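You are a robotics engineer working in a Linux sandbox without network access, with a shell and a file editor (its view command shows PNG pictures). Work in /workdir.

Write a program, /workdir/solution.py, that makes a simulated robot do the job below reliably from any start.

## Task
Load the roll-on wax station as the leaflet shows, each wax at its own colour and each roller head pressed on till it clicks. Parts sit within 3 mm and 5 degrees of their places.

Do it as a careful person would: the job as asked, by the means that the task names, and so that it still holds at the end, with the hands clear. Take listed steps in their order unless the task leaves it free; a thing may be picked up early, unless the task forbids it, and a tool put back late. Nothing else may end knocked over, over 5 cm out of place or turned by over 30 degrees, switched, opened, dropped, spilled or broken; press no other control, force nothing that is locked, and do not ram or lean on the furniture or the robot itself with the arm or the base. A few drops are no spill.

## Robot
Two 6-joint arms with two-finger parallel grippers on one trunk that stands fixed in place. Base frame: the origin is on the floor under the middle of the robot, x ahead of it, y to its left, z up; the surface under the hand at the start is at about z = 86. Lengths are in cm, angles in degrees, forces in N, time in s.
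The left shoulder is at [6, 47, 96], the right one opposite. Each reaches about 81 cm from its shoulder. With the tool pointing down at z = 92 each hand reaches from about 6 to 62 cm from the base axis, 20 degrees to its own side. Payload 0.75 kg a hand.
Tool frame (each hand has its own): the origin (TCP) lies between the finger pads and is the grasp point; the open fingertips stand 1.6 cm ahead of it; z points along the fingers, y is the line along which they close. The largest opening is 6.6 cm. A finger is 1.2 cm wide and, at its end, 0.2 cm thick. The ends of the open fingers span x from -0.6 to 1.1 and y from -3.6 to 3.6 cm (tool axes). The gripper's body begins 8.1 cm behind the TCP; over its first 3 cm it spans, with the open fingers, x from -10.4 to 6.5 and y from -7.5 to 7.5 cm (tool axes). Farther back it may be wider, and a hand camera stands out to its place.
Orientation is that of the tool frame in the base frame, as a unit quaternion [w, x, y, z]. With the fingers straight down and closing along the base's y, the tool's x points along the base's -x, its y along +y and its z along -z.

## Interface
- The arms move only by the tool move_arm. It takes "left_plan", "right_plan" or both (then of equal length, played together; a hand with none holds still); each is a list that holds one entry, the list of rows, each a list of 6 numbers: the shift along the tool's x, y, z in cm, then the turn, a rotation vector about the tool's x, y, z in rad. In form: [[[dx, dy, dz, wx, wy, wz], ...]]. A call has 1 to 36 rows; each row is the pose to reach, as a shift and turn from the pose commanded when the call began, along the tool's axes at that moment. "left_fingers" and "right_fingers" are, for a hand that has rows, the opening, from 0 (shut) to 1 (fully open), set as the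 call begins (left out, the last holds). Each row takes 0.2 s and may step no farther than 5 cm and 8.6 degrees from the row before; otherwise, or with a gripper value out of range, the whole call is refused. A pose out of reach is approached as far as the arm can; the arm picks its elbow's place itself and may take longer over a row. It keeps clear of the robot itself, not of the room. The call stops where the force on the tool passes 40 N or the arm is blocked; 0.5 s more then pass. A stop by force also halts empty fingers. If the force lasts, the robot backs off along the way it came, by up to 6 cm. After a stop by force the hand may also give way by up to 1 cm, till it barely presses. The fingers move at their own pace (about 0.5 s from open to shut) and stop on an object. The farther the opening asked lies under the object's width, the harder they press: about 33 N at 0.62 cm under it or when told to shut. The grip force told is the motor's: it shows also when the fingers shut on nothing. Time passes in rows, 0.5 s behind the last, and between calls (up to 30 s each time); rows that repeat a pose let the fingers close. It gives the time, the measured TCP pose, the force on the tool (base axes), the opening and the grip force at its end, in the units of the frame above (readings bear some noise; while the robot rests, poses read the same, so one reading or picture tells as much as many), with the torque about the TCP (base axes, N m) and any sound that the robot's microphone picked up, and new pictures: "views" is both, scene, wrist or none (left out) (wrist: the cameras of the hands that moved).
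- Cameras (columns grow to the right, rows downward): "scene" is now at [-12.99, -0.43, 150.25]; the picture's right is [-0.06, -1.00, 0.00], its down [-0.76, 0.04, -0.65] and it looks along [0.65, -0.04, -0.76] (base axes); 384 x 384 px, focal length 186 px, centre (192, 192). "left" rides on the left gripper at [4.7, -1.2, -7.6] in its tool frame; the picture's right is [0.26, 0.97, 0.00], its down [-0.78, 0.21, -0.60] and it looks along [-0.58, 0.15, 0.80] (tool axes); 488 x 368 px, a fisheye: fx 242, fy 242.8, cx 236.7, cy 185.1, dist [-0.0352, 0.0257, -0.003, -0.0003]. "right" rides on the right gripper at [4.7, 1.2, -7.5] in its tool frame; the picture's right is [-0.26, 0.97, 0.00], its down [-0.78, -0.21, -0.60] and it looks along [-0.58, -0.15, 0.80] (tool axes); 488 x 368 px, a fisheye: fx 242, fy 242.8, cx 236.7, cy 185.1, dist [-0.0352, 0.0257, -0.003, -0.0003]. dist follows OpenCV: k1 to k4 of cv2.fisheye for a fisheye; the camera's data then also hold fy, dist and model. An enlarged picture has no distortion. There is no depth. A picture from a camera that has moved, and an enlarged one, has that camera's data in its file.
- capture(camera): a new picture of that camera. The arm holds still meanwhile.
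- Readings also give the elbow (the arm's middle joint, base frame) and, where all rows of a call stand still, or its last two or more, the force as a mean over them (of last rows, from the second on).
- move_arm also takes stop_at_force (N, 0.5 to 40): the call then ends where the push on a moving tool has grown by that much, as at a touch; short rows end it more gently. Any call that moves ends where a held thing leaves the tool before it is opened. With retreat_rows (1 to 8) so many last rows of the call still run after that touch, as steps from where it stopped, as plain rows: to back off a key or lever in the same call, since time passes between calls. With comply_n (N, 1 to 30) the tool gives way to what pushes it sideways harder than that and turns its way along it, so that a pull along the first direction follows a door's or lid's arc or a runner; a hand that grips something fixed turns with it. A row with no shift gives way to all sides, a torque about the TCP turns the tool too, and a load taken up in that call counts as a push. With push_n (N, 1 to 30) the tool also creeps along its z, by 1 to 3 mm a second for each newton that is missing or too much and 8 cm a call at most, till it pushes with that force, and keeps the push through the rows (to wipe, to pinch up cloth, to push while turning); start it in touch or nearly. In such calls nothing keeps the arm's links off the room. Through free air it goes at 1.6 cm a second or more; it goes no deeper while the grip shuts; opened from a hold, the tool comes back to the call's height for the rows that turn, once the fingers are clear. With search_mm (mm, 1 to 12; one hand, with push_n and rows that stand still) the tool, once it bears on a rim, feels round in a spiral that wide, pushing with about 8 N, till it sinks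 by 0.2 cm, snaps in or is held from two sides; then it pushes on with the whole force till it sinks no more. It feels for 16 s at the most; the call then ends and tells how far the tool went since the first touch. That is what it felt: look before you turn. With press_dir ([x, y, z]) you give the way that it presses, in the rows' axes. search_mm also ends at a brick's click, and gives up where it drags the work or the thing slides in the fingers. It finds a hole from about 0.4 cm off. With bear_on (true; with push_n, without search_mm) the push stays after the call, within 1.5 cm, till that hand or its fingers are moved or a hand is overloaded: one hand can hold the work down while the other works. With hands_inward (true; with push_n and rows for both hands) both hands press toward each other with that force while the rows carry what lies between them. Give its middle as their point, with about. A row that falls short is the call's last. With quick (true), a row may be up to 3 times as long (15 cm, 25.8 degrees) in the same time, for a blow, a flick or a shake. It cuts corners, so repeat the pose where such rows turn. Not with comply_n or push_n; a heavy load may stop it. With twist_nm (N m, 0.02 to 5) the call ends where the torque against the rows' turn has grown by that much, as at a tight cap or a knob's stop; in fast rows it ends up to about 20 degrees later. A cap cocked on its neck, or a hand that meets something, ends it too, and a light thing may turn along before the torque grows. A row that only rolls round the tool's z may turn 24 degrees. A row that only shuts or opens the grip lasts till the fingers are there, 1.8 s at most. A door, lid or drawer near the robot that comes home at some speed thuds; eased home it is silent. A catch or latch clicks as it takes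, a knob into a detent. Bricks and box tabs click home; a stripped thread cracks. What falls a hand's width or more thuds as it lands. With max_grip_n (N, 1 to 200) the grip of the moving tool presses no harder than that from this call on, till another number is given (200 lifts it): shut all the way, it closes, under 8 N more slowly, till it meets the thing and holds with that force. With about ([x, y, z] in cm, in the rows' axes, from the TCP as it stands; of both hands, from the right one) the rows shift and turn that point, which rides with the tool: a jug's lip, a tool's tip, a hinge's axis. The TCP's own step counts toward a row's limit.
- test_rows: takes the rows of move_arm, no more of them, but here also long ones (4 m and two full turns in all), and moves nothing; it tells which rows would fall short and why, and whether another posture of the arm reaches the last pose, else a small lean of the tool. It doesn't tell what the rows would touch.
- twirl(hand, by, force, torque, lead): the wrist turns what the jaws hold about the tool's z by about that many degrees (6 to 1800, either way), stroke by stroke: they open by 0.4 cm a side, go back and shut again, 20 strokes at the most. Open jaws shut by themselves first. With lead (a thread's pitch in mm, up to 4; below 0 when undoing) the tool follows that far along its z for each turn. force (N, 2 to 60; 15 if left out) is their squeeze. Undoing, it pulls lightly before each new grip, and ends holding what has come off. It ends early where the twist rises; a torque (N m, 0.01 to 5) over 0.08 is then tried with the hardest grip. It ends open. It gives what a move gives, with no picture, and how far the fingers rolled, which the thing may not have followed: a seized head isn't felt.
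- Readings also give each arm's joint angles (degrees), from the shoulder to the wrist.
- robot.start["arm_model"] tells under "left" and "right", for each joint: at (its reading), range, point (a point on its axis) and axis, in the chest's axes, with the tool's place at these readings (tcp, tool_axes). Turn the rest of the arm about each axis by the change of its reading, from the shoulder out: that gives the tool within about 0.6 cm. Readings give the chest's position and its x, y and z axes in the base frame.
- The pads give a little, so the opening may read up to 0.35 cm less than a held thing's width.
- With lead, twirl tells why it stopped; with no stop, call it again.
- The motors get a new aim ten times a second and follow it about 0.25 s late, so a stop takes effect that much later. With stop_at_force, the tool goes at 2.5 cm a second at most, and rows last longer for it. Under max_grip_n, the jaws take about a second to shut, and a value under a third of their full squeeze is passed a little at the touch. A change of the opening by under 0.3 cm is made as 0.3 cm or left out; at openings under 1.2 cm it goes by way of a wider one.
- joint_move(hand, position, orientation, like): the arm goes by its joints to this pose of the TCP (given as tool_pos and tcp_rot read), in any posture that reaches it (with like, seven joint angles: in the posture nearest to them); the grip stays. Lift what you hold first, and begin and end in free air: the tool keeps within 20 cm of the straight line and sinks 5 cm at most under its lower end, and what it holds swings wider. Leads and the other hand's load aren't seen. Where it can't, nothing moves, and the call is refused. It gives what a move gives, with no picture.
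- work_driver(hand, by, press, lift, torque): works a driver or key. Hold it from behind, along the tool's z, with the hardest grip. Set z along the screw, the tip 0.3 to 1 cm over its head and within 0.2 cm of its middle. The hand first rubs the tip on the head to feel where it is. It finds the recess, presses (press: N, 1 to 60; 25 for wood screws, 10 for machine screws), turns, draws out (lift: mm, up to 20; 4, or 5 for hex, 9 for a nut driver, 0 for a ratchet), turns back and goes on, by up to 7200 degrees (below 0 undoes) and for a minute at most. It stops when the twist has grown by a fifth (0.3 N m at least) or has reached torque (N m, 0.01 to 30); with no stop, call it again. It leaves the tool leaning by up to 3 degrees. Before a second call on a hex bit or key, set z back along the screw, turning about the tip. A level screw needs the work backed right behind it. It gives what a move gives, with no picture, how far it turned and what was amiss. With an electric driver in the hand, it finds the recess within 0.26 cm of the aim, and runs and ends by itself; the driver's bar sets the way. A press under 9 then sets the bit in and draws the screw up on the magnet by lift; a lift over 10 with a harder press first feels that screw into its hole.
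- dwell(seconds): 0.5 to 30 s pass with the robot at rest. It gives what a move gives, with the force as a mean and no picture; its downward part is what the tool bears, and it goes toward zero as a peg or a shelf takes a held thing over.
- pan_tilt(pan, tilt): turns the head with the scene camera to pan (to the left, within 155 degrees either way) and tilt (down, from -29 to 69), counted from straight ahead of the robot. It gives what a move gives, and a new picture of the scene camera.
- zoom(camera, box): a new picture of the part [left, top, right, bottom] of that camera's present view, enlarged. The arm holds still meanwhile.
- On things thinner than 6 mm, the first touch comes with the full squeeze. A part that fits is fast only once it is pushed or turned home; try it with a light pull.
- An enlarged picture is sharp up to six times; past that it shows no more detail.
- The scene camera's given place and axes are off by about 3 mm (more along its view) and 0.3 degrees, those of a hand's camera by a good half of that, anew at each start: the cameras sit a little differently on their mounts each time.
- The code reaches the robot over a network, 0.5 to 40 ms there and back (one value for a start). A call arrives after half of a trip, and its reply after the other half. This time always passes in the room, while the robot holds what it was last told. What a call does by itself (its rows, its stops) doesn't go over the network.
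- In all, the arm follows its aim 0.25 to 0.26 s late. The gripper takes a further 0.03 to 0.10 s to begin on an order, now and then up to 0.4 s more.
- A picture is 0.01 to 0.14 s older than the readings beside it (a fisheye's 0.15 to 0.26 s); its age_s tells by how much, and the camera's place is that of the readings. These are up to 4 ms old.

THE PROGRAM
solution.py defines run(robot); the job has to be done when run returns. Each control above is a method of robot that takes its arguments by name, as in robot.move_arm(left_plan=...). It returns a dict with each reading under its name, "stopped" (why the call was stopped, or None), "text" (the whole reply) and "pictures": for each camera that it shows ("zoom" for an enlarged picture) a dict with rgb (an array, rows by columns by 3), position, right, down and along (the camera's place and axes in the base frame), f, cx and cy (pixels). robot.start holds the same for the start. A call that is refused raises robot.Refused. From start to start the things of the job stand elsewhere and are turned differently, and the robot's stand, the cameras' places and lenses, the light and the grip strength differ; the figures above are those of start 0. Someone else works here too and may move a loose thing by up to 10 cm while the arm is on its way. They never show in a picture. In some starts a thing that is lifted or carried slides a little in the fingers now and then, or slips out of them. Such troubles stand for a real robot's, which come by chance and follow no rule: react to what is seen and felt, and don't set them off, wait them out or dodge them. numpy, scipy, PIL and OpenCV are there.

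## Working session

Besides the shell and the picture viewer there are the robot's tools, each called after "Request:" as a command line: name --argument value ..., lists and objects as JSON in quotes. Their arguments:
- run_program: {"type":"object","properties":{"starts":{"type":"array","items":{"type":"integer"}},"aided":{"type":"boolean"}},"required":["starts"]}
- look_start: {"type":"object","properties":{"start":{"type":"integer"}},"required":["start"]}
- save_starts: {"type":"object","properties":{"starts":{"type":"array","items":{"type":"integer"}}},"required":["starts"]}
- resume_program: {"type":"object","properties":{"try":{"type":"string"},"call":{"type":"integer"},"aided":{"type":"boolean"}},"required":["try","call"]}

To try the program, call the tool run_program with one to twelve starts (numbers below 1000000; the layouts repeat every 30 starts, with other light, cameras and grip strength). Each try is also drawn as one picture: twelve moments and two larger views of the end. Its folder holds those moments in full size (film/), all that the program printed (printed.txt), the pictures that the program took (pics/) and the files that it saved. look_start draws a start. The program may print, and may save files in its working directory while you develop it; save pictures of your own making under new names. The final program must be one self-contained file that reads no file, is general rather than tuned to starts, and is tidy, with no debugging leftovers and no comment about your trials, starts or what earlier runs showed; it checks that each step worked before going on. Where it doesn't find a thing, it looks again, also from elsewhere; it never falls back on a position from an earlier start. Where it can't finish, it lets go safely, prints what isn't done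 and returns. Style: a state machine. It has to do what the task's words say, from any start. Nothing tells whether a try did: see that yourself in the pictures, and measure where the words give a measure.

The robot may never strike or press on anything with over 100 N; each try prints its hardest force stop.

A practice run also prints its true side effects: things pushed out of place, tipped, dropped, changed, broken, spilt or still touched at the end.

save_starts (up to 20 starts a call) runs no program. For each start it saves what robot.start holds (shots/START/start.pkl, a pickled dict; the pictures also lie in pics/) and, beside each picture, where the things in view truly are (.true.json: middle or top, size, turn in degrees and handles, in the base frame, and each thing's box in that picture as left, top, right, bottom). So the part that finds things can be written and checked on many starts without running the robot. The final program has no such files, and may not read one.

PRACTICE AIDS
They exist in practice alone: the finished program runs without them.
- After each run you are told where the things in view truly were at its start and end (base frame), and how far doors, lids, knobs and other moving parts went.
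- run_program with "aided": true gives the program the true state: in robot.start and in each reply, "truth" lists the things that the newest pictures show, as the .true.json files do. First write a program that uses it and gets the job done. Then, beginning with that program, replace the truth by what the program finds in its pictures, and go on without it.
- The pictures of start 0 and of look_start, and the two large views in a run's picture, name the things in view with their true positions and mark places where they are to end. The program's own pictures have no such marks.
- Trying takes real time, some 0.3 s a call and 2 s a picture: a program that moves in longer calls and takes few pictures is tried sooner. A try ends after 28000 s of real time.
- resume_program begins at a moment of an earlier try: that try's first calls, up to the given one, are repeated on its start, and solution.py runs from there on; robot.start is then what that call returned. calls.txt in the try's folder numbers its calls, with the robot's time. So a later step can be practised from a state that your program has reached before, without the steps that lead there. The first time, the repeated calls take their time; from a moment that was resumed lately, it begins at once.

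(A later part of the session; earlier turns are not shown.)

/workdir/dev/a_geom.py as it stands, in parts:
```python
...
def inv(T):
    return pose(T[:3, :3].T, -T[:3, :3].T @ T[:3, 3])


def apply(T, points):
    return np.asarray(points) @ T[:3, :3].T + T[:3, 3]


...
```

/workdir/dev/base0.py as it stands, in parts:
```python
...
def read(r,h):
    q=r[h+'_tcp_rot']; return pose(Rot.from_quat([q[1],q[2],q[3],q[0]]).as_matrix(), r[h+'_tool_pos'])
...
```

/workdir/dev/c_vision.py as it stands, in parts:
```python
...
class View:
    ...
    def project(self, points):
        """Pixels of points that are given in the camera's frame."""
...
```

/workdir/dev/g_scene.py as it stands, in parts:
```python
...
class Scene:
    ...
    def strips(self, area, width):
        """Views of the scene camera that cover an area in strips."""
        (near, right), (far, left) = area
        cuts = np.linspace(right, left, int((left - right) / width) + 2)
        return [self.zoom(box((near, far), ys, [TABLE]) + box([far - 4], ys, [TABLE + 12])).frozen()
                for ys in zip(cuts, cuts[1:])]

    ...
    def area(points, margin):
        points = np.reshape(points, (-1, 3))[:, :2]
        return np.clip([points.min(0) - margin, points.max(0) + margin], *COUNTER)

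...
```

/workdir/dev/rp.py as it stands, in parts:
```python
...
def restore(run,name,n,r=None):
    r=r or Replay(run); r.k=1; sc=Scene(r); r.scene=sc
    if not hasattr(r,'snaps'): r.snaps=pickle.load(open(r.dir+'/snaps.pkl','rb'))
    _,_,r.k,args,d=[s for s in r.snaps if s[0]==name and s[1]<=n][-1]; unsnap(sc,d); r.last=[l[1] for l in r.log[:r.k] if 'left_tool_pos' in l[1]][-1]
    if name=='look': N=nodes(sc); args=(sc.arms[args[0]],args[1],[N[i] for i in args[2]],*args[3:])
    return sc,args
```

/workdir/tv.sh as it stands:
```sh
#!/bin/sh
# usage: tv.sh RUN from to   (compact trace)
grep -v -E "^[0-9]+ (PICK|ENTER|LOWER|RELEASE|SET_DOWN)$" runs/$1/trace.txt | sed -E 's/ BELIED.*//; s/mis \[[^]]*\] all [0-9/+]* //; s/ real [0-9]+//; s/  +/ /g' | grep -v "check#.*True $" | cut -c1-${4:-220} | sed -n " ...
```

```bash
cd /workdir/dev; cat dbg.py dbg2.py drop.py rp.py; cat ../stats.py ../mo.py; cat t11.py u4.py
```

```text
import pickle,sys,json,time
sys.path.insert(0,'/workdir')
from tools import mont
np.set_printoptions(formatter={'float':lambda x:f'{x:.2f}'.rstrip('0').rstrip('.').replace('-0.','-.').replace('0.','.',1 if abs(x)<1 else 0) or '0'},linewidth=200)
def wdiff(A,B): return np.r_[B[:3,3]-A[:3,3], np.degrees(Rotation.from_matrix(B[:3,:3]@A[:3,:3].T).as_rotvec())]
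def overlay(view,bodies,blockers,k=2):
    im=cv2.resize(view.rgb[...,::-1].clip(0,255).astype(np.uint8),None,fx=k,fy=k,interpolation=cv2.INTER_CUBIC)
    e=Edges(view,bodies,blockers)
    for p in e.pixels: cv2.circle(im,tuple(np.round(((p+.5)*k-.5)*8).astype(int)),int(4*k),(0,0,255),-1,cv2.LINE_AA,3)
    return im
def tcol(n): return 'honey' if 'honey' in n or 'yellow' in n else 'rose' if 'rose' in n or 'pink' in n else 'azulene'
def truth_things(things):
    out=[]
    for t in things:
        n=t['name']
        if 'size' not in t: continue
        k='dock' if 'dock' in n else 'tray' if 'parts tray' in n else 'heater' if 'cartridge' in n else 'refill' if 'refill' in n else 'head' if 'roller head' in n else 'cover' if 'dust' in n else None
        if k is None: continue
        R=rot('z',t['yaw'])@rot('x',t['tilt'])
        f=Thing(k,tcol(n) if k in('refill','head') else ''); f.T=pose(R,t['centre'])@shift(0,0,-t['size'][2]/2); f.t=t; f.located=True
        if k=='tray': f.T[2,3]=TABLE
        out.append(f)
    return out
COUNT=[0]
def nodes(sc): return [sc.dock,sc.tray]+sc.parts+[a.hold for a in sc.arms]
def snap(sc):
    N=nodes(sc); ix=lambda f:None if f is None else N.index(f)
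    return dict(things=[(t.T.copy(),ix(t.parent),t.located,t.last_seen,t.home,t.clicked) for t in N[:14]],stacks=[[ix(t) for t in s] for s in sc.stacks],cam=sc.camera.T.copy(),lens={k:v for k,v in sc.lens.items() if k!='rgb'},lev=sc.levelled,
      arms=[(list(a.sightings),a.tool.T.copy(),a.hold.T.copy(),a.camera.T.copy(),ix(a.load),{k:v for k,v in a.reply.items() if k.startswith(a.side) or k=='stopped'}) for a in sc.arms])
def unsnap(sc,d):
    N=nodes(sc); ob=lambda i:None if i is None else N[i]
    for t,v in zip(N,d['things']): t.T,t.parent,t.located,t.last_seen,t.home,t.clicked=v[0].copy(),ob(v[1]),*v[2:]
    sc.stacks=[[N[i] for i in s] for s in d['stacks']]; sc.camera.T=d['cam'].copy(); sc.levelled=d['lev']; sc.lens={**sc.lens,**d.get('lens',{k:v for k,v in [l for l in sc.robot.log if l[0]=='pan_tilt'][0][1]['pictures']['scene'].items() if k!='rgb'})}
    for a,v in zip(sc.arms,d['arms']): a.sightings=list(v[0]); a.note(v[5]); a.tool.T,a.hold.T,a.camera.T,a.load=v[1].copy(),v[2].copy(),v[3].copy(),ob(v[4]); a.aim=a.q+SAG
import traceback,builtins
TR=open('trace.txt','w'); NOW=[0,time.time()]
def tr(*a): print(f'{NOW[0]:.0f}',*a,file=TR,flush=True)
def cs(c): return '+'.join(f'{f:.0f}/{d:.0f}' for f,d in c)
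class Rec:
    def __init__(s,robot): s.r=robot; s.start=robot.start; s.Refused=robot.Refused; s.log=[('start',s.strip(robot.start))]; s.keys=set(s.start)
    def strip(s,r): return {k:({c:{a:b for a,b in p.items() if a!='rgb'} for c,p in v.items()} if k=='pictures' else v) for k,v in r.items()}
    def __getattr__(s,n):
        def f(**k):
            r=getattr(s.r,n)(**k); s.log.append((n,s.strip(r))); NOW[0]=r.get('time_s',NOW[0])
            new={k:v for k,v in r.items() if k not in s.keys and not any(w in k for w in('joints allow','times; it','mean force','taken','stop','text'))}
            if new or r.get('stopped'): tr('REPLY',len(s.log)-1,r.get('stopped'),new)
            return r
        return f
    def save(s): pickle.dump(s.log,open('log.pkl','wb')); pickle.dump(SNAPS,open('snaps.pkl','wb'))
LAST={}; LASTS={}
_refine=refine
def refine(views,bodies,blockers,priors,*a):
    t=_refine(views,bodies,blockers,priors,*a); LAST.update(views=views,priors=priors,tally=t); return t
def wrap(cls,name,after):
    f=getattr(cls,name)
    def g(self,*a,**k):
        r=f(self,*a,**k); after(self,r,*a,**k); return r
    setattr(cls,name,g)
def save_views(sc,views,tag):
    n=COUNT[0]; COUNT[0]+=1
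    ims=[overlay(v,sc.things,sc.things,1) for v in views]; h=max(i.shape[0] for i in ims)
    cv2.imwrite(f'look{n:03d}.jpg',np.hstack([np.pad(i,((0,h-i.shape[0]),(0,0),(0,0))) for i in ims]),[1,88]); return f'{tag}#{n}'
def a_look(sc,t,arm,points,movers,doubt=1):
    s=f"  {save_views(sc,LAST['views'],'look')} {arm.side[0]} mis {arm.sightings[-1][1].round(1)} all {cs(sum(t.values()))}"
    for f,(T,sg) in LAST['priors'].items():
        v=to_vector(inv(T)@f.T); body=arm.load if f is arm.hold else arm.fingers[0] if f is arm.tool else f
        s+=f' | {"hold" if f is arm.hold else "tool" if f is arm.tool else f.kind} {v[:3]}{np.degrees(v[3:]).round(1)} {cs(t[body]) if body in t else ""}'
    s+=''.join(f' BELIED {b.name} {cs(t[b])}' for b in sc.things if belied(t[b]) and b.kind!='tray' and b.home is None)
    tr(s)
wrap(Scene,'look',a_look)
wrap(Scene,'look_down',lambda sc,v,arm,p:tr(' ',save_views(sc,[v],'down'),arm.side,arm.sightings[-1][1].round(1),cs(sum(LAST['tally'].values()))))
wrap(Scene,'check',lambda sc,ok:tr(' ',save_views(sc,LAST['views'],'check'),ok,' '.join(f"{b.name[:1]}{b.kind[:4]}:{c.sum(0)[0]:.0f}/{c.sum(0)[1]:.0f}" for b,c in LAST['tally'].items() if c.sum(0)[0]<.7*c.sum(0)[1])))
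wrap(Scene,'find_missing',lambda sc,r,views,kinds,th:tr(' ',save_views(sc,views,'find'),kinds,'missing',[t.name for t in sc.missing if t.kind in kinds]))
wrap(Scene,'lose',lambda sc,r,t:tr('  LOST',t.name,t.last_seen))
def a_find(sc,r,views,t,hits):
    if t.located and t.last_seen is not None: tr('  FOUND',t.name,t.middle,'up',t.world[2,:3])
wrap(Scene,'find',a_find)
JOB=[None]; SNAPS=[]
def snapping(cls,name):
    f=getattr(cls,name)
    def g(self,*a,**k):
        a=a+tuple(k.values()); sc=getattr(self,'scene',self); N=nodes(sc)
        args=(sc.arms.index(a[0]),a[1],[N.index(m) for m in a[2]],*a[3:]) if name=='look' else a
        SNAPS.append((name,COUNT[0],len(sc.robot.log),args,snap(sc))); return f(self,*a)
    setattr(cls,name,g)
for n in('look','check','search'): snapping(Scene,n)
snapping(Job,'choose_move')
def a_contact(tag):
    def f(arm,r,*a,**k):
        j=JOB[0]
        if arm.load and j.move and (tag=='steer' or k.get('free') is False):
            tr('   ',tag,wdiff(j.over_seat(MOUTH) if j.move.final else j.move.goal,arm.load.world),'F',arm.force,'w',arm.opening)
    return f
wrap(Arm,'go',a_contact('go')); wrap(Arm,'steer',a_contact('steer'))
def a_choose(j,ok,kind):
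    m=j.move
    if ok: tr('MOVE',m.part.name,m.part.middle,m.arm.side,'final' if m.final else 'to',m.goal[:3,3],f'tilt {np.degrees(np.arcsin(-(m.part.world@m.grip.take)[2,0])):.0f} w {m.grip.width} cost {m.cost:.1f} call {len(j.robot.log)-1} real {time.time()-NOW[1]:.0f}')
wrap(Job,'choose_move',a_choose)
wrap(Arm,'touch_down',lambda a,r,*k:r or tr('   NOTOUCH'))
def state_logger(name):
    f=getattr(Job,name)
    def g(self):
        tr(name.upper())
        try: return f(self)
        except Exception as e: tr('TROUBLE',repr(e)); raise
    setattr(Job,name,g)
for n in 'search pick set_down enter lower press release recover finish'.split(): state_logger(n)
def run(robot):
    robot=Rec(robot)
    try:
        JOB[0]=Job(robot); JOB[0].run()
    finally: robot.save(); print(f'real {time.time()-NOW[1]:.0f} s, moves {JOB[0].moves}, troubles {JOB[0].troubles}')
DROP={}
_travel=Arm.travel
def travel(arm,room,target,opening=None):
    j=JOB[0]
    if not DROP:
        DROP['rng']=rng=np.random.default_rng(int(abs(arm.robot.start['right_tool_pos'][0])*1000)+SEED); DROP['todo']={k:int(rng.integers(0,3)) for k in rng.permutation(ORDER)[:3]}
    rng=DROP['rng']
    if arm.load and j.move.part is arm.load and arm.load.kind in DROP['todo']:
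        DROP['todo'][arm.load.kind]-=1
        if DROP['todo'][arm.load.kind]<0:
            del DROP['todo'][arm.load.kind]
            poses=room.route(arm,arm.cloud(),arm.tool.T,target)
            if rng.random()<.6:
                arm.rise(rng.uniform(3,7)); T=arm.tool.T@from_vector(np.r_[0,0,0,np.radians([rng.uniform(-8,8),rng.uniform(-20,20),0])]); arm.go(T)
            else: arm.follow(poses[:max(3,int(len(poses)*rng.uniform(.25,.8)))])
            tr('DROP',arm.load.name,arm.load.middle,'low',round(arm.load.corners[:,2].min()-TABLE,1),'up',arm.load.world[2,:3]); print('DROP',arm.load.name,arm.load.middle)
            arm.set_fingers(arm.opening+1.5,5); arm.set_fingers(0.0,4)
            raise Trouble('dropped')
    return _travel(arm,room,target,opening)
Arm.travel=travel
SEED=0
import glob,os
for f in 'a_geom.py b_parts.py c_vision.py d_kin.py e_arm.py f_plan.py g_scene.py dbg.py'.split()+(['h_job.py'] if 'class Job' in open('/workdir/dev/h_job.py').read() else []): exec(compile(open('/workdir/dev/'+f).read(),f,'exec'))
from layouts import things as true_list
class Done(BaseException): pass
class Replay:
    Refused=KeyError
    def __init__(s,run):
        s.dir=glob.glob(f'/workdir/runs/{run}')[0]; s.log=pickle.load(open(s.dir+'/log.pkl','rb')); s.k=1; s.n=int(s.dir.split('start')[-1])
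        files=sorted([f for f in glob.glob(s.dir+'/pics/*.png') if not os.path.basename(f).startswith('000')],key=lambda f:int(os.path.basename(f).split('_')[0]))
        s.start=s.log[0][1]
        for c,p in s.start['pictures'].items(): p['rgb']=cv2.imread(f'{s.dir}/pics/000_{c}.png')[...,::-1]
        for n,r in s.log[1:]:
            for c,p in r.get('pictures',{}).items(): p['file']=files.pop(0) if files else None
    def next(s,n):
        if n=='move_arm' and (s.k>=len(s.log) or s.log[s.k][0]!=n): return s.last
        while s.k<len(s.log) and s.log[s.k][0]!=n:
            if s.log[s.k][0]=='move_arm' and getattr(s,'scene',None):
                for a in s.scene.arms: a.note(s.log[s.k][1])
            s.k+=1
        if s.k>=len(s.log): raise Done
        r=s.log[s.k][1]; s.k+=1
        if n=='move_arm': s.last=r
        return {**r,'pictures':{c:{**p,'rgb':cv2.imread(p['file'])[...,::-1]} for c,p in r.get('pictures',{}).items()}}
    def __getattr__(s,n):
        if n in('scene','last'): raise AttributeError
        return lambda **k:s.next(n)
def errors(sc,n):
    B=truth_things(true_list(n%30)); pairs=[]
    for t in sc.things:
        b=min([b for b in B if b.name==t.name],key=lambda b:np.linalg.norm(b.middle-t.middle)); pairs.append((t,b)); B.remove(b)
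    P=np.array([t.middle for t,b in pairs]); Q=np.array([b.middle for t,b in pairs]); d=np.median(P-Q,0); out=[]
    for t,b in pairs:
        ang=min(gap(b.T,t.world)[1],gap(b.T@HALF_TURN,t.world)[1] if t.kind!='dock' else 999); out.append((t.name,np.linalg.norm((t.middle-b.middle-d)),ang))
    return d,out
def restore(run,name,n,r=None):
    r=r or Replay(run); r.k=1; sc=Scene(r); r.scene=sc
    if not hasattr(r,'snaps'): r.snaps=pickle.load(open(r.dir+'/snaps.pkl','rb'))
    _,_,r.k,args,d=[s for s in r.snaps if s[0]==name and s[1]<=n][-1]; unsnap(sc,d); r.last=[l[1] for l in r.log[:r.k] if 'left_tool_pos' in l[1]][-1]
    if name=='look': N=nodes(sc); args=(sc.arms[args[0]],args[1],[N[i] for i in args[2]],*args[3:])
    return sc,args
import re,glob,sys,collections,numpy as np
H=[];C=collections.defaultdict(list);S=[];P=collections.defaultdict(list);att=collections.Counter()
for f in sorted(sum([glob.glob(f'runs/{a}*/trace.txt') for a in sys.argv[1:]],[])):
    run=f.split('/')[1]; L=open(f).read().split('\n'); kind=None; st=None; looks=0; lastF=0
    for i,l in enumerate(L):
        m=re.match(r'\d+ MOVE (?:\w+ )?(heater|refill|head|cover)',l)
        if m: kind=m[1]
        m=re.match(r'\d+ ([A-Z_]+)$',l)
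        if m:
            if st=='ENTER': att[kind,looks]+=1
            st=m[1]; looks=0
        if 'look#' in l:
            looks+=1
            m=re.search(r'hold \[([^\]]*)\]\[([^\]]*)\] ([\d/+]+)',l)
            if m:
                p=np.array(m[1].split(),float); r=np.array(m[2].split(),float); c=np.array(re.findall(r'\d+',m[3]),float)
                P['hold',kind].append(c[::2].sum()/max(1,c[1::2].sum()))
                if np.abs(p).max()>.45 or np.abs(r).max()>4: H.append((run,re.search(r'look#\d+',l)[0],kind,st,m[1],m[2],m[3]))
            m=re.search(kind+r' \[([^\]]*)\]\[([^\]]*)\] ([\d/+]+)',l)
            if m and st in('PICK','RELEASE','SET_DOWN'):
                c=np.array(re.findall(r'\d+',m[3]),float); P[st,kind].append(c[::2].sum()/max(1,c[1::2].sum()))
        if 'check#' in l:
            for n,a,b in re.findall(r'(\w+):(\d+)/(\d+)',l): C[n[1:]].append((round((int(a)+8)/int(b),2),run[4:],re.search(r'#\d+',l)[0],a+'/'+b))
        m=re.search(r'(steer|go) \[.* F \[([^\]]*)\]',l)
        if m: lastF=float(m[2].split()[2])
        if "'snap'" in l: S.append(round(lastF))
for h in H: print(*h)
for k,v in C.items(): print(k,sorted(v)[:4])
print('force before snap',S); print('looks in ENTER',sorted(att.items()))
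for k,v in sorted(P.items()): print(k,len(v),np.round(sorted(v)[:4],2),np.median(v).round(2))
import cv2,numpy as np,sys
# mo.py cols RUN:n,n RUN:n ...
cols=int(sys.argv[1]); ims=[]
for a in sys.argv[2:]:
    run,ns=a.split(':')
    for n in ns.split(','):
        i=cv2.imread(f'runs/{run}/look{int(n):03d}.jpg'); cv2.putText(i,f'{run} {n}',(4,16),0,.55,(255,0,0),2); ims.append(i)
W=min(1900//cols,max(i.shape[1] for i in ims))
ims=[cv2.resize(i,None,fx=min(1,W/i.shape[1]),fy=min(1,W/i.shape[1]),interpolation=cv2.INTER_AREA) for i in ims]
rows=[]
for k in range(0,len(ims),cols):
    r=ims[k:k+cols]; h=max(i.shape[0] for i in r)
    r=np.hstack([np.pad(i,((0,h-i.shape[0]),(0,max(0,W-i.shape[1])),(0,0)))[:,:W] for i in r]); rows.append(np.pad(r,((0,0),(0,W*cols-r.shape[1]),(0,0))))
cv2.imwrite('v/a.png',np.vstack(rows))
exec(open('rp.py').read())
r=Replay(sys.argv[1]); sc=Scene(r); r.scene=sc; V=[]
of=Scene.find_missing
def fm(self,views,kinds,th):
    V[:]=views; t0=time.time(); of(self,views,kinds,th); print(kinds,f'{time.time()-t0:.0f}s',[t.name for t in self.missing if t.kind in kinds])
Scene.find_missing=fm
try: sc.search(False)
except Done: print('log ended')
d,out=errors(sc,r.n); print(d,' '.join(f'{n.replace(" ","")[:9]}:{e:.2f}/{a:.0f}' for n,e,a in out))
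mont([cv2.resize(overlay(v,sc.things,sc.things,1),(int(v.size[0]*384/v.size[1]),384)) for v in V],f'/workdir/v/s{r.n}.png',3,1)
T=refine(V,sc.things,sc.things,{sc.dock:sc.prior(sc.dock)})
for t in sc.things: print(t.name[:12],' '.join(f'{f:.0f}/{d:.0f}' for f,d in T[t] if d),end=' | ')
exec(open('rp.py').read())
rng=np.random.default_rng(0)
for n in sys.argv[2:]:
    r=Replay(f'{sys.argv[1]}_start{n}'); r.snaps=pickle.load(open(r.dir+'/snaps.pkl','rb'))
    cands={}
    for s in r.snaps:
        if s[0]=='check' and s[4]['things'][0][2] and np.linalg.norm(s[4]['arms'][0][1][:3,3]-(24,38,117))<5: cands[sum(map(len,s[4]['stacks']))]=s[1]
    todo=[('check',k) for k in cands.values()][::2]+[('search',s[1]) for s in r.snaps if s[0]=='search' and s[1]>5 and not s[4]['things'][0][2]]
    for name,k in todo:
        sc,_=restore(None,name,k,r); T=sc.dock.T.copy(); t0=time.time()
        if name=='check': views=sc.strips(sc.area([t.corners for t in sc.things],1),28); sc.lose(sc.dock)
        else: views=sc.strips(COUNTER,40)
        sc.dock.last_seen=sc.dock.last_seen+np.r_[rng.uniform(-7,7,2),0]
        rec=[]; _s=shown
        def shown(c,*a): rec.append('%d/%d'%tuple(c.sum(0))); return _s(c,*a)
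        sc.find_missing(views,('dock',),False); shown=_s
        print(n,name,k,[len(s) for s in sc.stacks],sc.dock.located,wdiff(T,sc.dock.T).round(2),rec,f'{time.time()-t0:.0f}s',flush=True)
```

```bash
cd /workdir; ls runs/017_start8 | head -30; ls runs/017_start8 | wc -l; ./tv.sh 017_start8 1 400 260 | tail -50
```

```text
calls.txt
film
film.png
log.pkl
look000.jpg
look001.jpg
look002.jpg
look003.jpg
look004.jpg
look005.jpg
look006.jpg
look007.jpg
look008.jpg
look009.jpg
look010.jpg
look011.jpg
look012.jpg
look013.jpg
look014.jpg
look015.jpg
look016.jpg
look017.jpg
look018.jpg
look019.jpg
look020.jpg
look021.jpg
look022.jpg
look023.jpg
look024.jpg
look025.jpg
178
1396 find#150 ('dock', 'tray') missing []
1396 MOVE cover [25.98 -17.87 87.63] left final [35.27 27.77 99.87] tilt 40 w 2.8 cost 5.3 call 810
1416 LOST dock [33.76 35.56 87.64]
1416 check#151 False hheat:3/37 rhead:24/39 ahead:71/118
1416 TROUBLE Trouble('something has been moved')
1416 RECOVER
1432 SEARCH
1433 FOUND dock [33.76 35.56 87.64] up [0 .01 1]
1433 find#153 ('dock', 'tray') missing []
1433 MOVE cover [25.98 -17.87 87.63] left final [35.27 27.77 99.88] tilt 40 w 2.8 cost 5.3 call 827
1452 LOST dock [33.76 35.56 87.64]
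1452 check#154 False hheat:4/38 rhead:25/43 ahead:70/119
1452 TROUBLE Trouble('something has been moved')
1452 RECOVER
1469 SEARCH
1470 FOUND dock [33.76 35.56 87.64] up [0 .01 1]
1470 find#156 ('dock', 'tray') missing []
1470 MOVE cover [25.98 -17.87 87.63] left final [35.27 27.77 99.87] tilt 40 w 2.8 cost 5.3 call 844
1489 LOST dock [33.76 35.56 87.64]
1489 check#157 False hheat:5/40 rhead:22/46 ahead:71/124
1489 TROUBLE Trouble('something has been moved')
1489 RECOVER
1506 SEARCH
1507 FOUND dock [33.75 35.55 87.65] up [0 .01 1]
1507 find#159 ('dock', 'tray') missing []
1507 MOVE cover [25.98 -17.87 87.63] left final [35.26 27.77 99.88] tilt 40 w 2.8 cost 5.3 call 861
1527 LOST dock [33.75 35.55 87.65]
1527 check#160 False hheat:7/42 rhead:25/53 ahead:72/129
1527 TROUBLE Trouble('something has been moved')
1527 RECOVER
1544 SEARCH
1545 FOUND dock [33.76 35.56 87.64] up [0 .01 1]
1545 find#162 ('dock', 'tray') missing []
1545 MOVE cover [25.98 -17.87 87.63] left final [35.27 27.77 99.87] tilt 40 w 2.8 cost 5.3 call 878
1565 LOST dock [33.76 35.56 87.64]
1565 check#163 False hheat:6/41 rhead:25/49 ahead:71/125
1565 TROUBLE Trouble('something has been moved')
1565 RECOVER
1582 SEARCH
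1583 FOUND dock [33.75 35.55 87.66] up [0 .01 1]
1583 find#165 ('dock', 'tray') missing []
1583 MOVE cover [25.98 -17.87 87.63] left final [35.26 27.76 99.89] tilt 40 w 2.8 cost 5.3 call 895
1602 LOST dock [33.75 35.55 87.66]
1602 check#166 False hheat:6/41 rhead:24/48 ahead:71/130
1602 TROUBLE Trouble('something has been moved')
1602 RECOVER
1619 SEARCH
1620 FOUND dock [33.76 35.56 87.64] up [0 .01 1]
1620 find#168 ('dock', 'tray') missing []
1620 FINISH
```

```bash
cd /workdir; python3 mo.py 1 017_start8:166,165; cp -r dev/[a-h]_*.py dev/old/ ; mkdir -p dev/old/v17; cp dev/[a-h]_*.py dev/old/v17/
```

```text
(no output)
```

View /workdir/v/a.png

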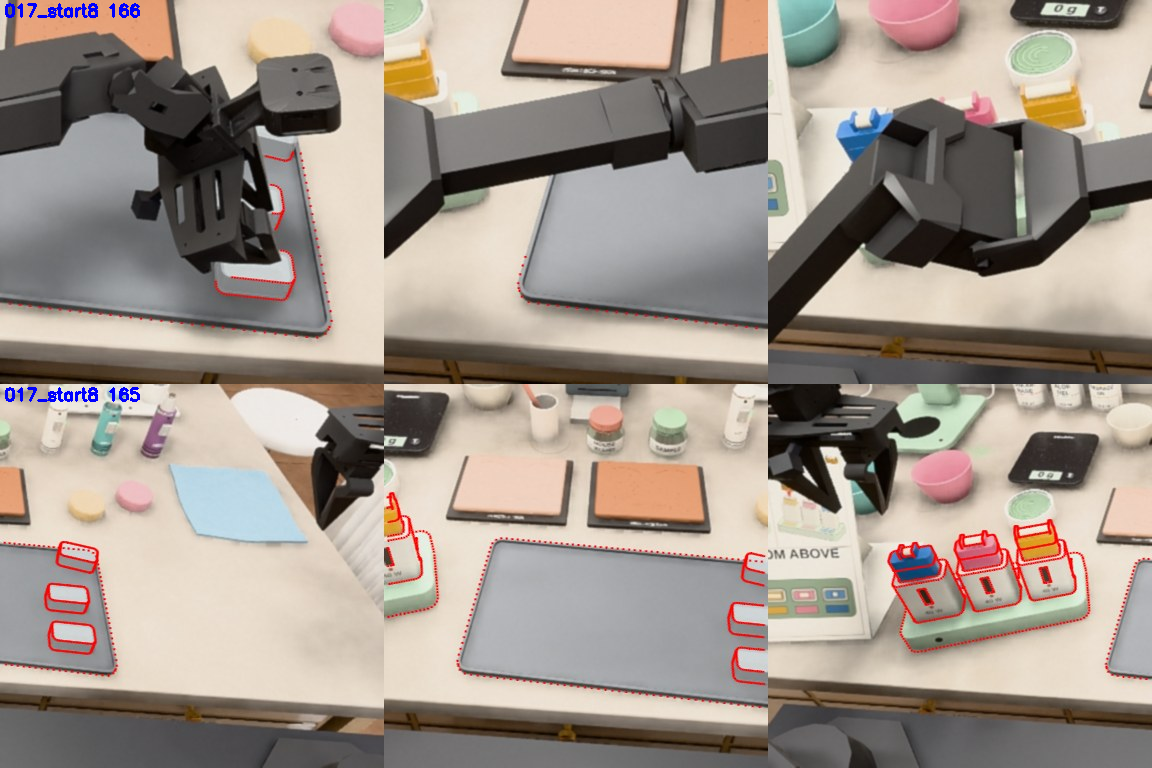

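```bash
cd /workdir/dev; cat > w1.py <<'E'
exec(open('rp.py').read())
ims=[]
for a in sys.argv[1:]:
    run,k=a.split(':'); sc,_=restore(run,'check',int(k))
    views=sc.strips(sc.area([t.corners for t in sc.things],1),28)
    row=[]
    for v in views:
        im=v.rgb[...,::-1].clip(0,255).astype(np.uint8).copy(); im=(255*(im/255)**.6).astype(np.uint8)
        for f in v.in_the_way:
            for h in f.shape:
                P=apply(inv(v.camera.world)@f.world,h.corners)
                if P[:,2].min()<1: continue
                cv2.polylines(im,[cv2.convexHull(v.project(P).round().astype(np.int32))],True,(0,0,255),1)
        row.append(im)
    while len(row)<3: row.append(0*row[0])
    ims.append(np.hstack(row[:3]))
cv2.imwrite('../v/a.png',np.vstack(ims))
E
grep -h "check#" ../runs/016_start2/trace.txt | sed -n '1p;8p;20p;30p' | cut -c1-60; OMP_NUM_THREADS=1 python3 w1.py 017_start8:166 016_start2:7 017_start18:9
```

```text
116   check#5 True 
215   check#21 True 
416   check#47 True 
568   check#72 True arefi:50/102Traceback (most recent call last):
  File "/workdir/dev/w1.py", line 4, in <module>
    run,k=a.split(':'); sc,_=restore(run,'check',int(k))
                             ~~~~~~~^^^^^^^^^^^^^^^^^^^^
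  File "<string>", line 38, in restore
TypeError: 'function' object is not iterable
```

View /workdir/v/a.png

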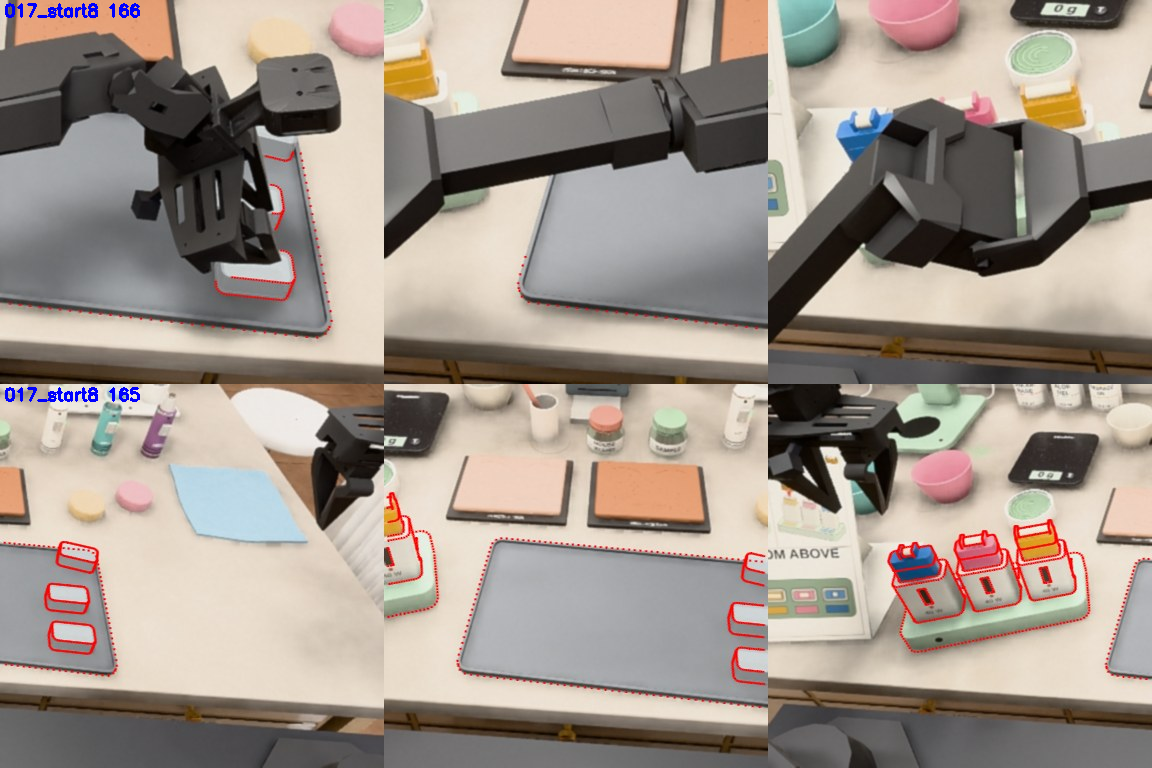

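```bash
cd /workdir/dev; sed -i "s/if n in('scene','last'): raise/if n in('scene','last','snaps'): raise/" rp.py; OMP_NUM_THREADS=1 python3 w1.py 017_start8:166 016_start2:7 017_start18:9
```

```text
(no output)
```

View /workdir/v/a.png

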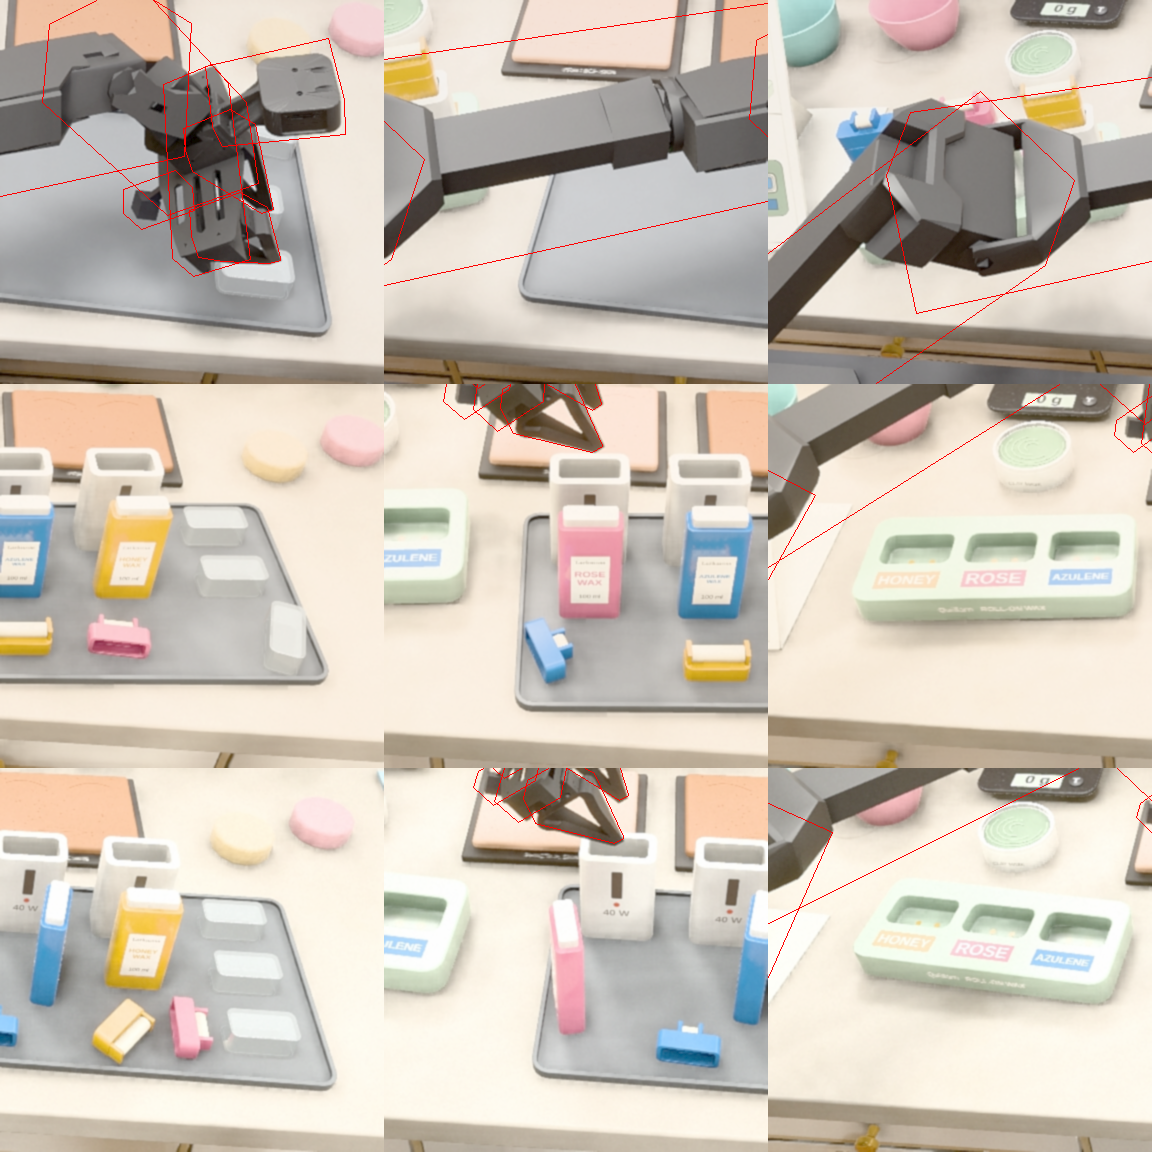

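```bash
cd /workdir; grep -n -E "DROP|TROUBLE|FOUND|LOST|MOVE|down#|SEARCH" runs/017_start1/trace.txt | cut -c1-200 | sed -n '18,60p'
```

```text
156:471 DROP rose refill [40.39 6.03 96.12] low 4.0 up [-.26 -.07 .96]
157:475 TROUBLE Trouble('dropped')
159:476   LOST rose refill [40.37 6.03 96.41]
161:486 SEARCH
162:487   FOUND rose refill [40.81 4.43 91.99] up [0 -0 1]
164:487 MOVE rose refill [40.81 4.43 91.99] left final [43.55 28.3 89] tilt 30 w 2.2 cost 0.6 call 325 real 997
186:533 MOVE honey refill [39.38 -12.51 91.98] right to [38.18 .55 86.4] tilt 30 w 2.2 cost 6.2 call 366 real 1073
204:575 MOVE honey refill [38.12 .54 92.05] left final [44.98 36.17 89.04] tilt 30 w 2.2 cost 1.0 call 401 real 1142
224:630 MOVE azulene head [34.01 7.39 87.83] left final [42 20.49 99.32] tilt 20 w 2.2 cost 1.6 call 440 real 1227
253:684 MOVE rose head [33.23 -12.23 87.8] left final [43.57 28.26 99.33] tilt 30 w 2.2 cost 3.8 call 490 real 1328
279:732 MOVE honey head [33.58 -2.42 87.88] left final [44.99 36.15 99.41] tilt 30 w 2.2 cost 1.9 call 534 real 1416
304:782 MOVE cover [39.64 -19.48 87.61] right to [34.58 -4.45 86.4] tilt 20 w 2.8 cost 5.0 call 576 real 1512
317:824 MOVE cover [34.97 -4.5 87.73] left final [42.06 20.43 99.91] tilt 30 w 2.8 cost 0.3 call 604 real 1572
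322:855 DROP cover [42.02 11.97 107.1] low 19.5 up [-.1 -.02 .99]
324:858 TROUBLE Trouble('dropped')
326:859   LOST cover [41.71 12.06 107.07]
328:868 SEARCH
330:876   down#117 right [.4 .6 -1.4 -1.2 .2 2.7] 349/522
331:887   down#118 left [1.8 2 -2.3 -1.1 2.9 .7] 816/1157
333:923   down#120 right [.6 1.1 -2.6 -1.2 1.1 2.9] 225/234
334:934   down#121 left [1.1 3 -4.6 -.8 4.2 -.3] 536/773
336:934 SEARCH
338:987   down#124 right [.1 .9 -2.2 -.6 1.2 2.6] 364/385
339:995   down#125 left [1.2 1.8 -1.4 -.6 1.7 .1] 626/802
340:995   FOUND cover [68.13 32.47 87.08] up [.02 .01 1]
342:995 MOVE cover [33.32 -22.07 87.59] right to [34.58 -4.45 86.4] tilt 20 w 2.8 cost 5.1 call 662 real 1977
344:1034   LOST cover [33.32 -22.07 87.59]
346:1034 TROUBLE Trouble('something has been moved')
349:1049 SEARCH
351:1053   down#130 right [.2 -.4 .8 -.7 -1.5 2.8] 188/219
352:1064   down#131 left [1.4 -1.3 2.7 -.4 .2 .5] 175/256
353:1064   FOUND cover [37.85 -15.64 87.59] up [0 -.02 1]
355:1064 MOVE cover [37.85 -15.64 87.59] right to [34.58 -4.45 86.4] tilt 20 w 2.8 cost 4.9 call 684 real 2090
368:1126   LOST cover [68.13 32.47 87.08]
370:1126 SEARCH
372:1146   down#140 right [.4 .7 -1.5 -1.1 .3 2.7] 438/624
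373:1158   down#141 left [.9 2.1 -2.6 -3.1 -.5 -2.5] 2/4
375:1182   down#143 right [.4 -.5 .2 -1.1 -.8 2.6] 321/371
376:1189 TROUBLE Trouble('no free way for the left arm')
379:1196 SEARCH
381:1204   down#146 right [.5 .4 -1.1 -1.2 .1 2.9] 481/735
382:1216   down#147 left [-.2 1.4 -1.9 -1.7 -.7 -.3] 31/45
384:1240   down#149 right [.4 -.3 -0 -1.1 -.5 2.6] 321/372
```

```bash
cd /workdir; ./tv.sh 017_start18 1 200 250 | awk '$1>=150 && $1<=330'
```

```text
160 look#9 l | heater [.01 -.02 .02][-.2 -.1 .1] 140/144+187/203 | tool [.1 -.25 .07][-.3 .3 -.7] 51/91+65/73
168 DROP heater [45.65 3.28 96.61] low 5.6 up [-.01 .04 1]
171 TROUBLE Trouble('dropped')
171 RECOVER
172 LOST heater [45.68 3.22 96.78]
182 check#10 True rrefi:129/201
182 SEARCH
184 FOUND heater [55.31 -.84 89.31] up [-1 .02 0]
184 find#11 ('refill', 'heater') missing []
184 MOVE heater [45.65 -6.6 91.3] left to [45.33 4.42 86.4] tilt 50 w 3.7 cost 8.8 call 47
206 check#12 True rrefi:109/197 hheat:33/52
206 look#13 l | heater [.02 -.05 .02][-.3 -.2 -.1] 121/125+177/185 | tool [-.15 .11 0][-0 .2 -.1] 59/91+67/70
217 LOST rose refill [36.12 6.76 92]
217 check#14 False rrefi:101/201
217 TROUBLE Trouble('something has been moved')
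217 RECOVER
230 check#15 True hheat:7/63
240 LOST azulene head [32.71 -3.22 87.53]
240 check#16 False hheat:104/151 hheat:11/150 ahead:48/183
240 TROUBLE Trouble('something has been moved')
240 RECOVER
254 check#17 True hheat:8/64
264 check#18 True hheat:104/151 hheat:17/135
264 look#19 l | tool [.62 -.21 -.15][-.6 .7 .1] 4/39+26/26 | hold [-.16 .02 -.06][.9 -.2 -.1] 138/163+136/137
269 go [.42 -.86 2.55 -2.77 .34 1.7] F [2.9 -.2 26.3] w 3.63
270 go [.44 -.84 2.58 -2.69 .12 1.8] F [7.3 -6.6 6.2] w 3.63
273 look#20 l | heater [.41 .6 0][-.1 0 .9] 25/156+86/176 | tool [.19 .19 .11][-0 .4 .6] 8/95+28/96
273 LOST heater [32.54 3.98 91.3]
273 check#21 True hheat:104/150
273 SEARCH
286 FOUND rose refill [33.41 1.1 87.39] up [-.01 1 -.03]
286 find#22 ('refill', 'heater') missing ['heater']
306 down#23 right [-.3 -.7 .8 .9 -1.7 3] 1529/1922
319 down#24 left [-1.2 -0 .7 3.2 -.7 2.4] 683/1032
319 FOUND heater [43.89 2.79 88.28] up [0 1 -0]
319 FOUND azulene head [31.34 -5 87.43] up [-0 1 .01]
319 find#25 ('heater', 'refill', 'head', 'cover') missing []
319 MOVE heater [45.46 -16.4 91.3] right to [30.93 14.42 86] tilt 50 w 3.7 cost 11.0 call 107
```

```bash
cd /workdir; python3 mo.py 2 017_start18:12,13,14,16,18,19; grep -n -E "TROUBLE" runs/017_start1/trace.txt | cut -c1-260 | sed -n '6,12p'; grep -n -B8 -m1 "farther" runs/017_start1/trace.txt | cut -c1-200
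```

```text
385:1247 TROUBLE Trouble('no free way for the left arm')
394:1301 TROUBLE Trouble('no free way for the left arm')
403:1354 TROUBLE Trouble('no free way for the left arm')
411:1380 TROUBLE Refused('row 1 steps farther than a row can; nothing moved')
413:1398 TROUBLE Refused('row 1 steps farther than a row can; nothing moved')
415:1402 TROUBLE Refused('row 1 steps farther than a row can; nothing moved')
417:1406 TROUBLE Refused('row 1 steps farther than a row can; nothing moved')
403-1354 TROUBLE Trouble('no free way for the left arm')
404-1354 RECOVER
405-1361   check#162 True rhead:89/133
406-1361 SEARCH
407-1362   find#163 ('refill', 'heater') missing []
408-1368   down#164 right [.4 .5 -1.3 -1.1 .2 2.7] 469/670
409-1380   down#165 left [.7 -15.4 27.1 -3.4 -20.8 3.8] 67/92
410-1380   find#166 ('heater', 'refill', 'head', 'cover') missing ['cover']
411:1380 TROUBLE Refused('row 1 steps farther than a row can; nothing moved')
```

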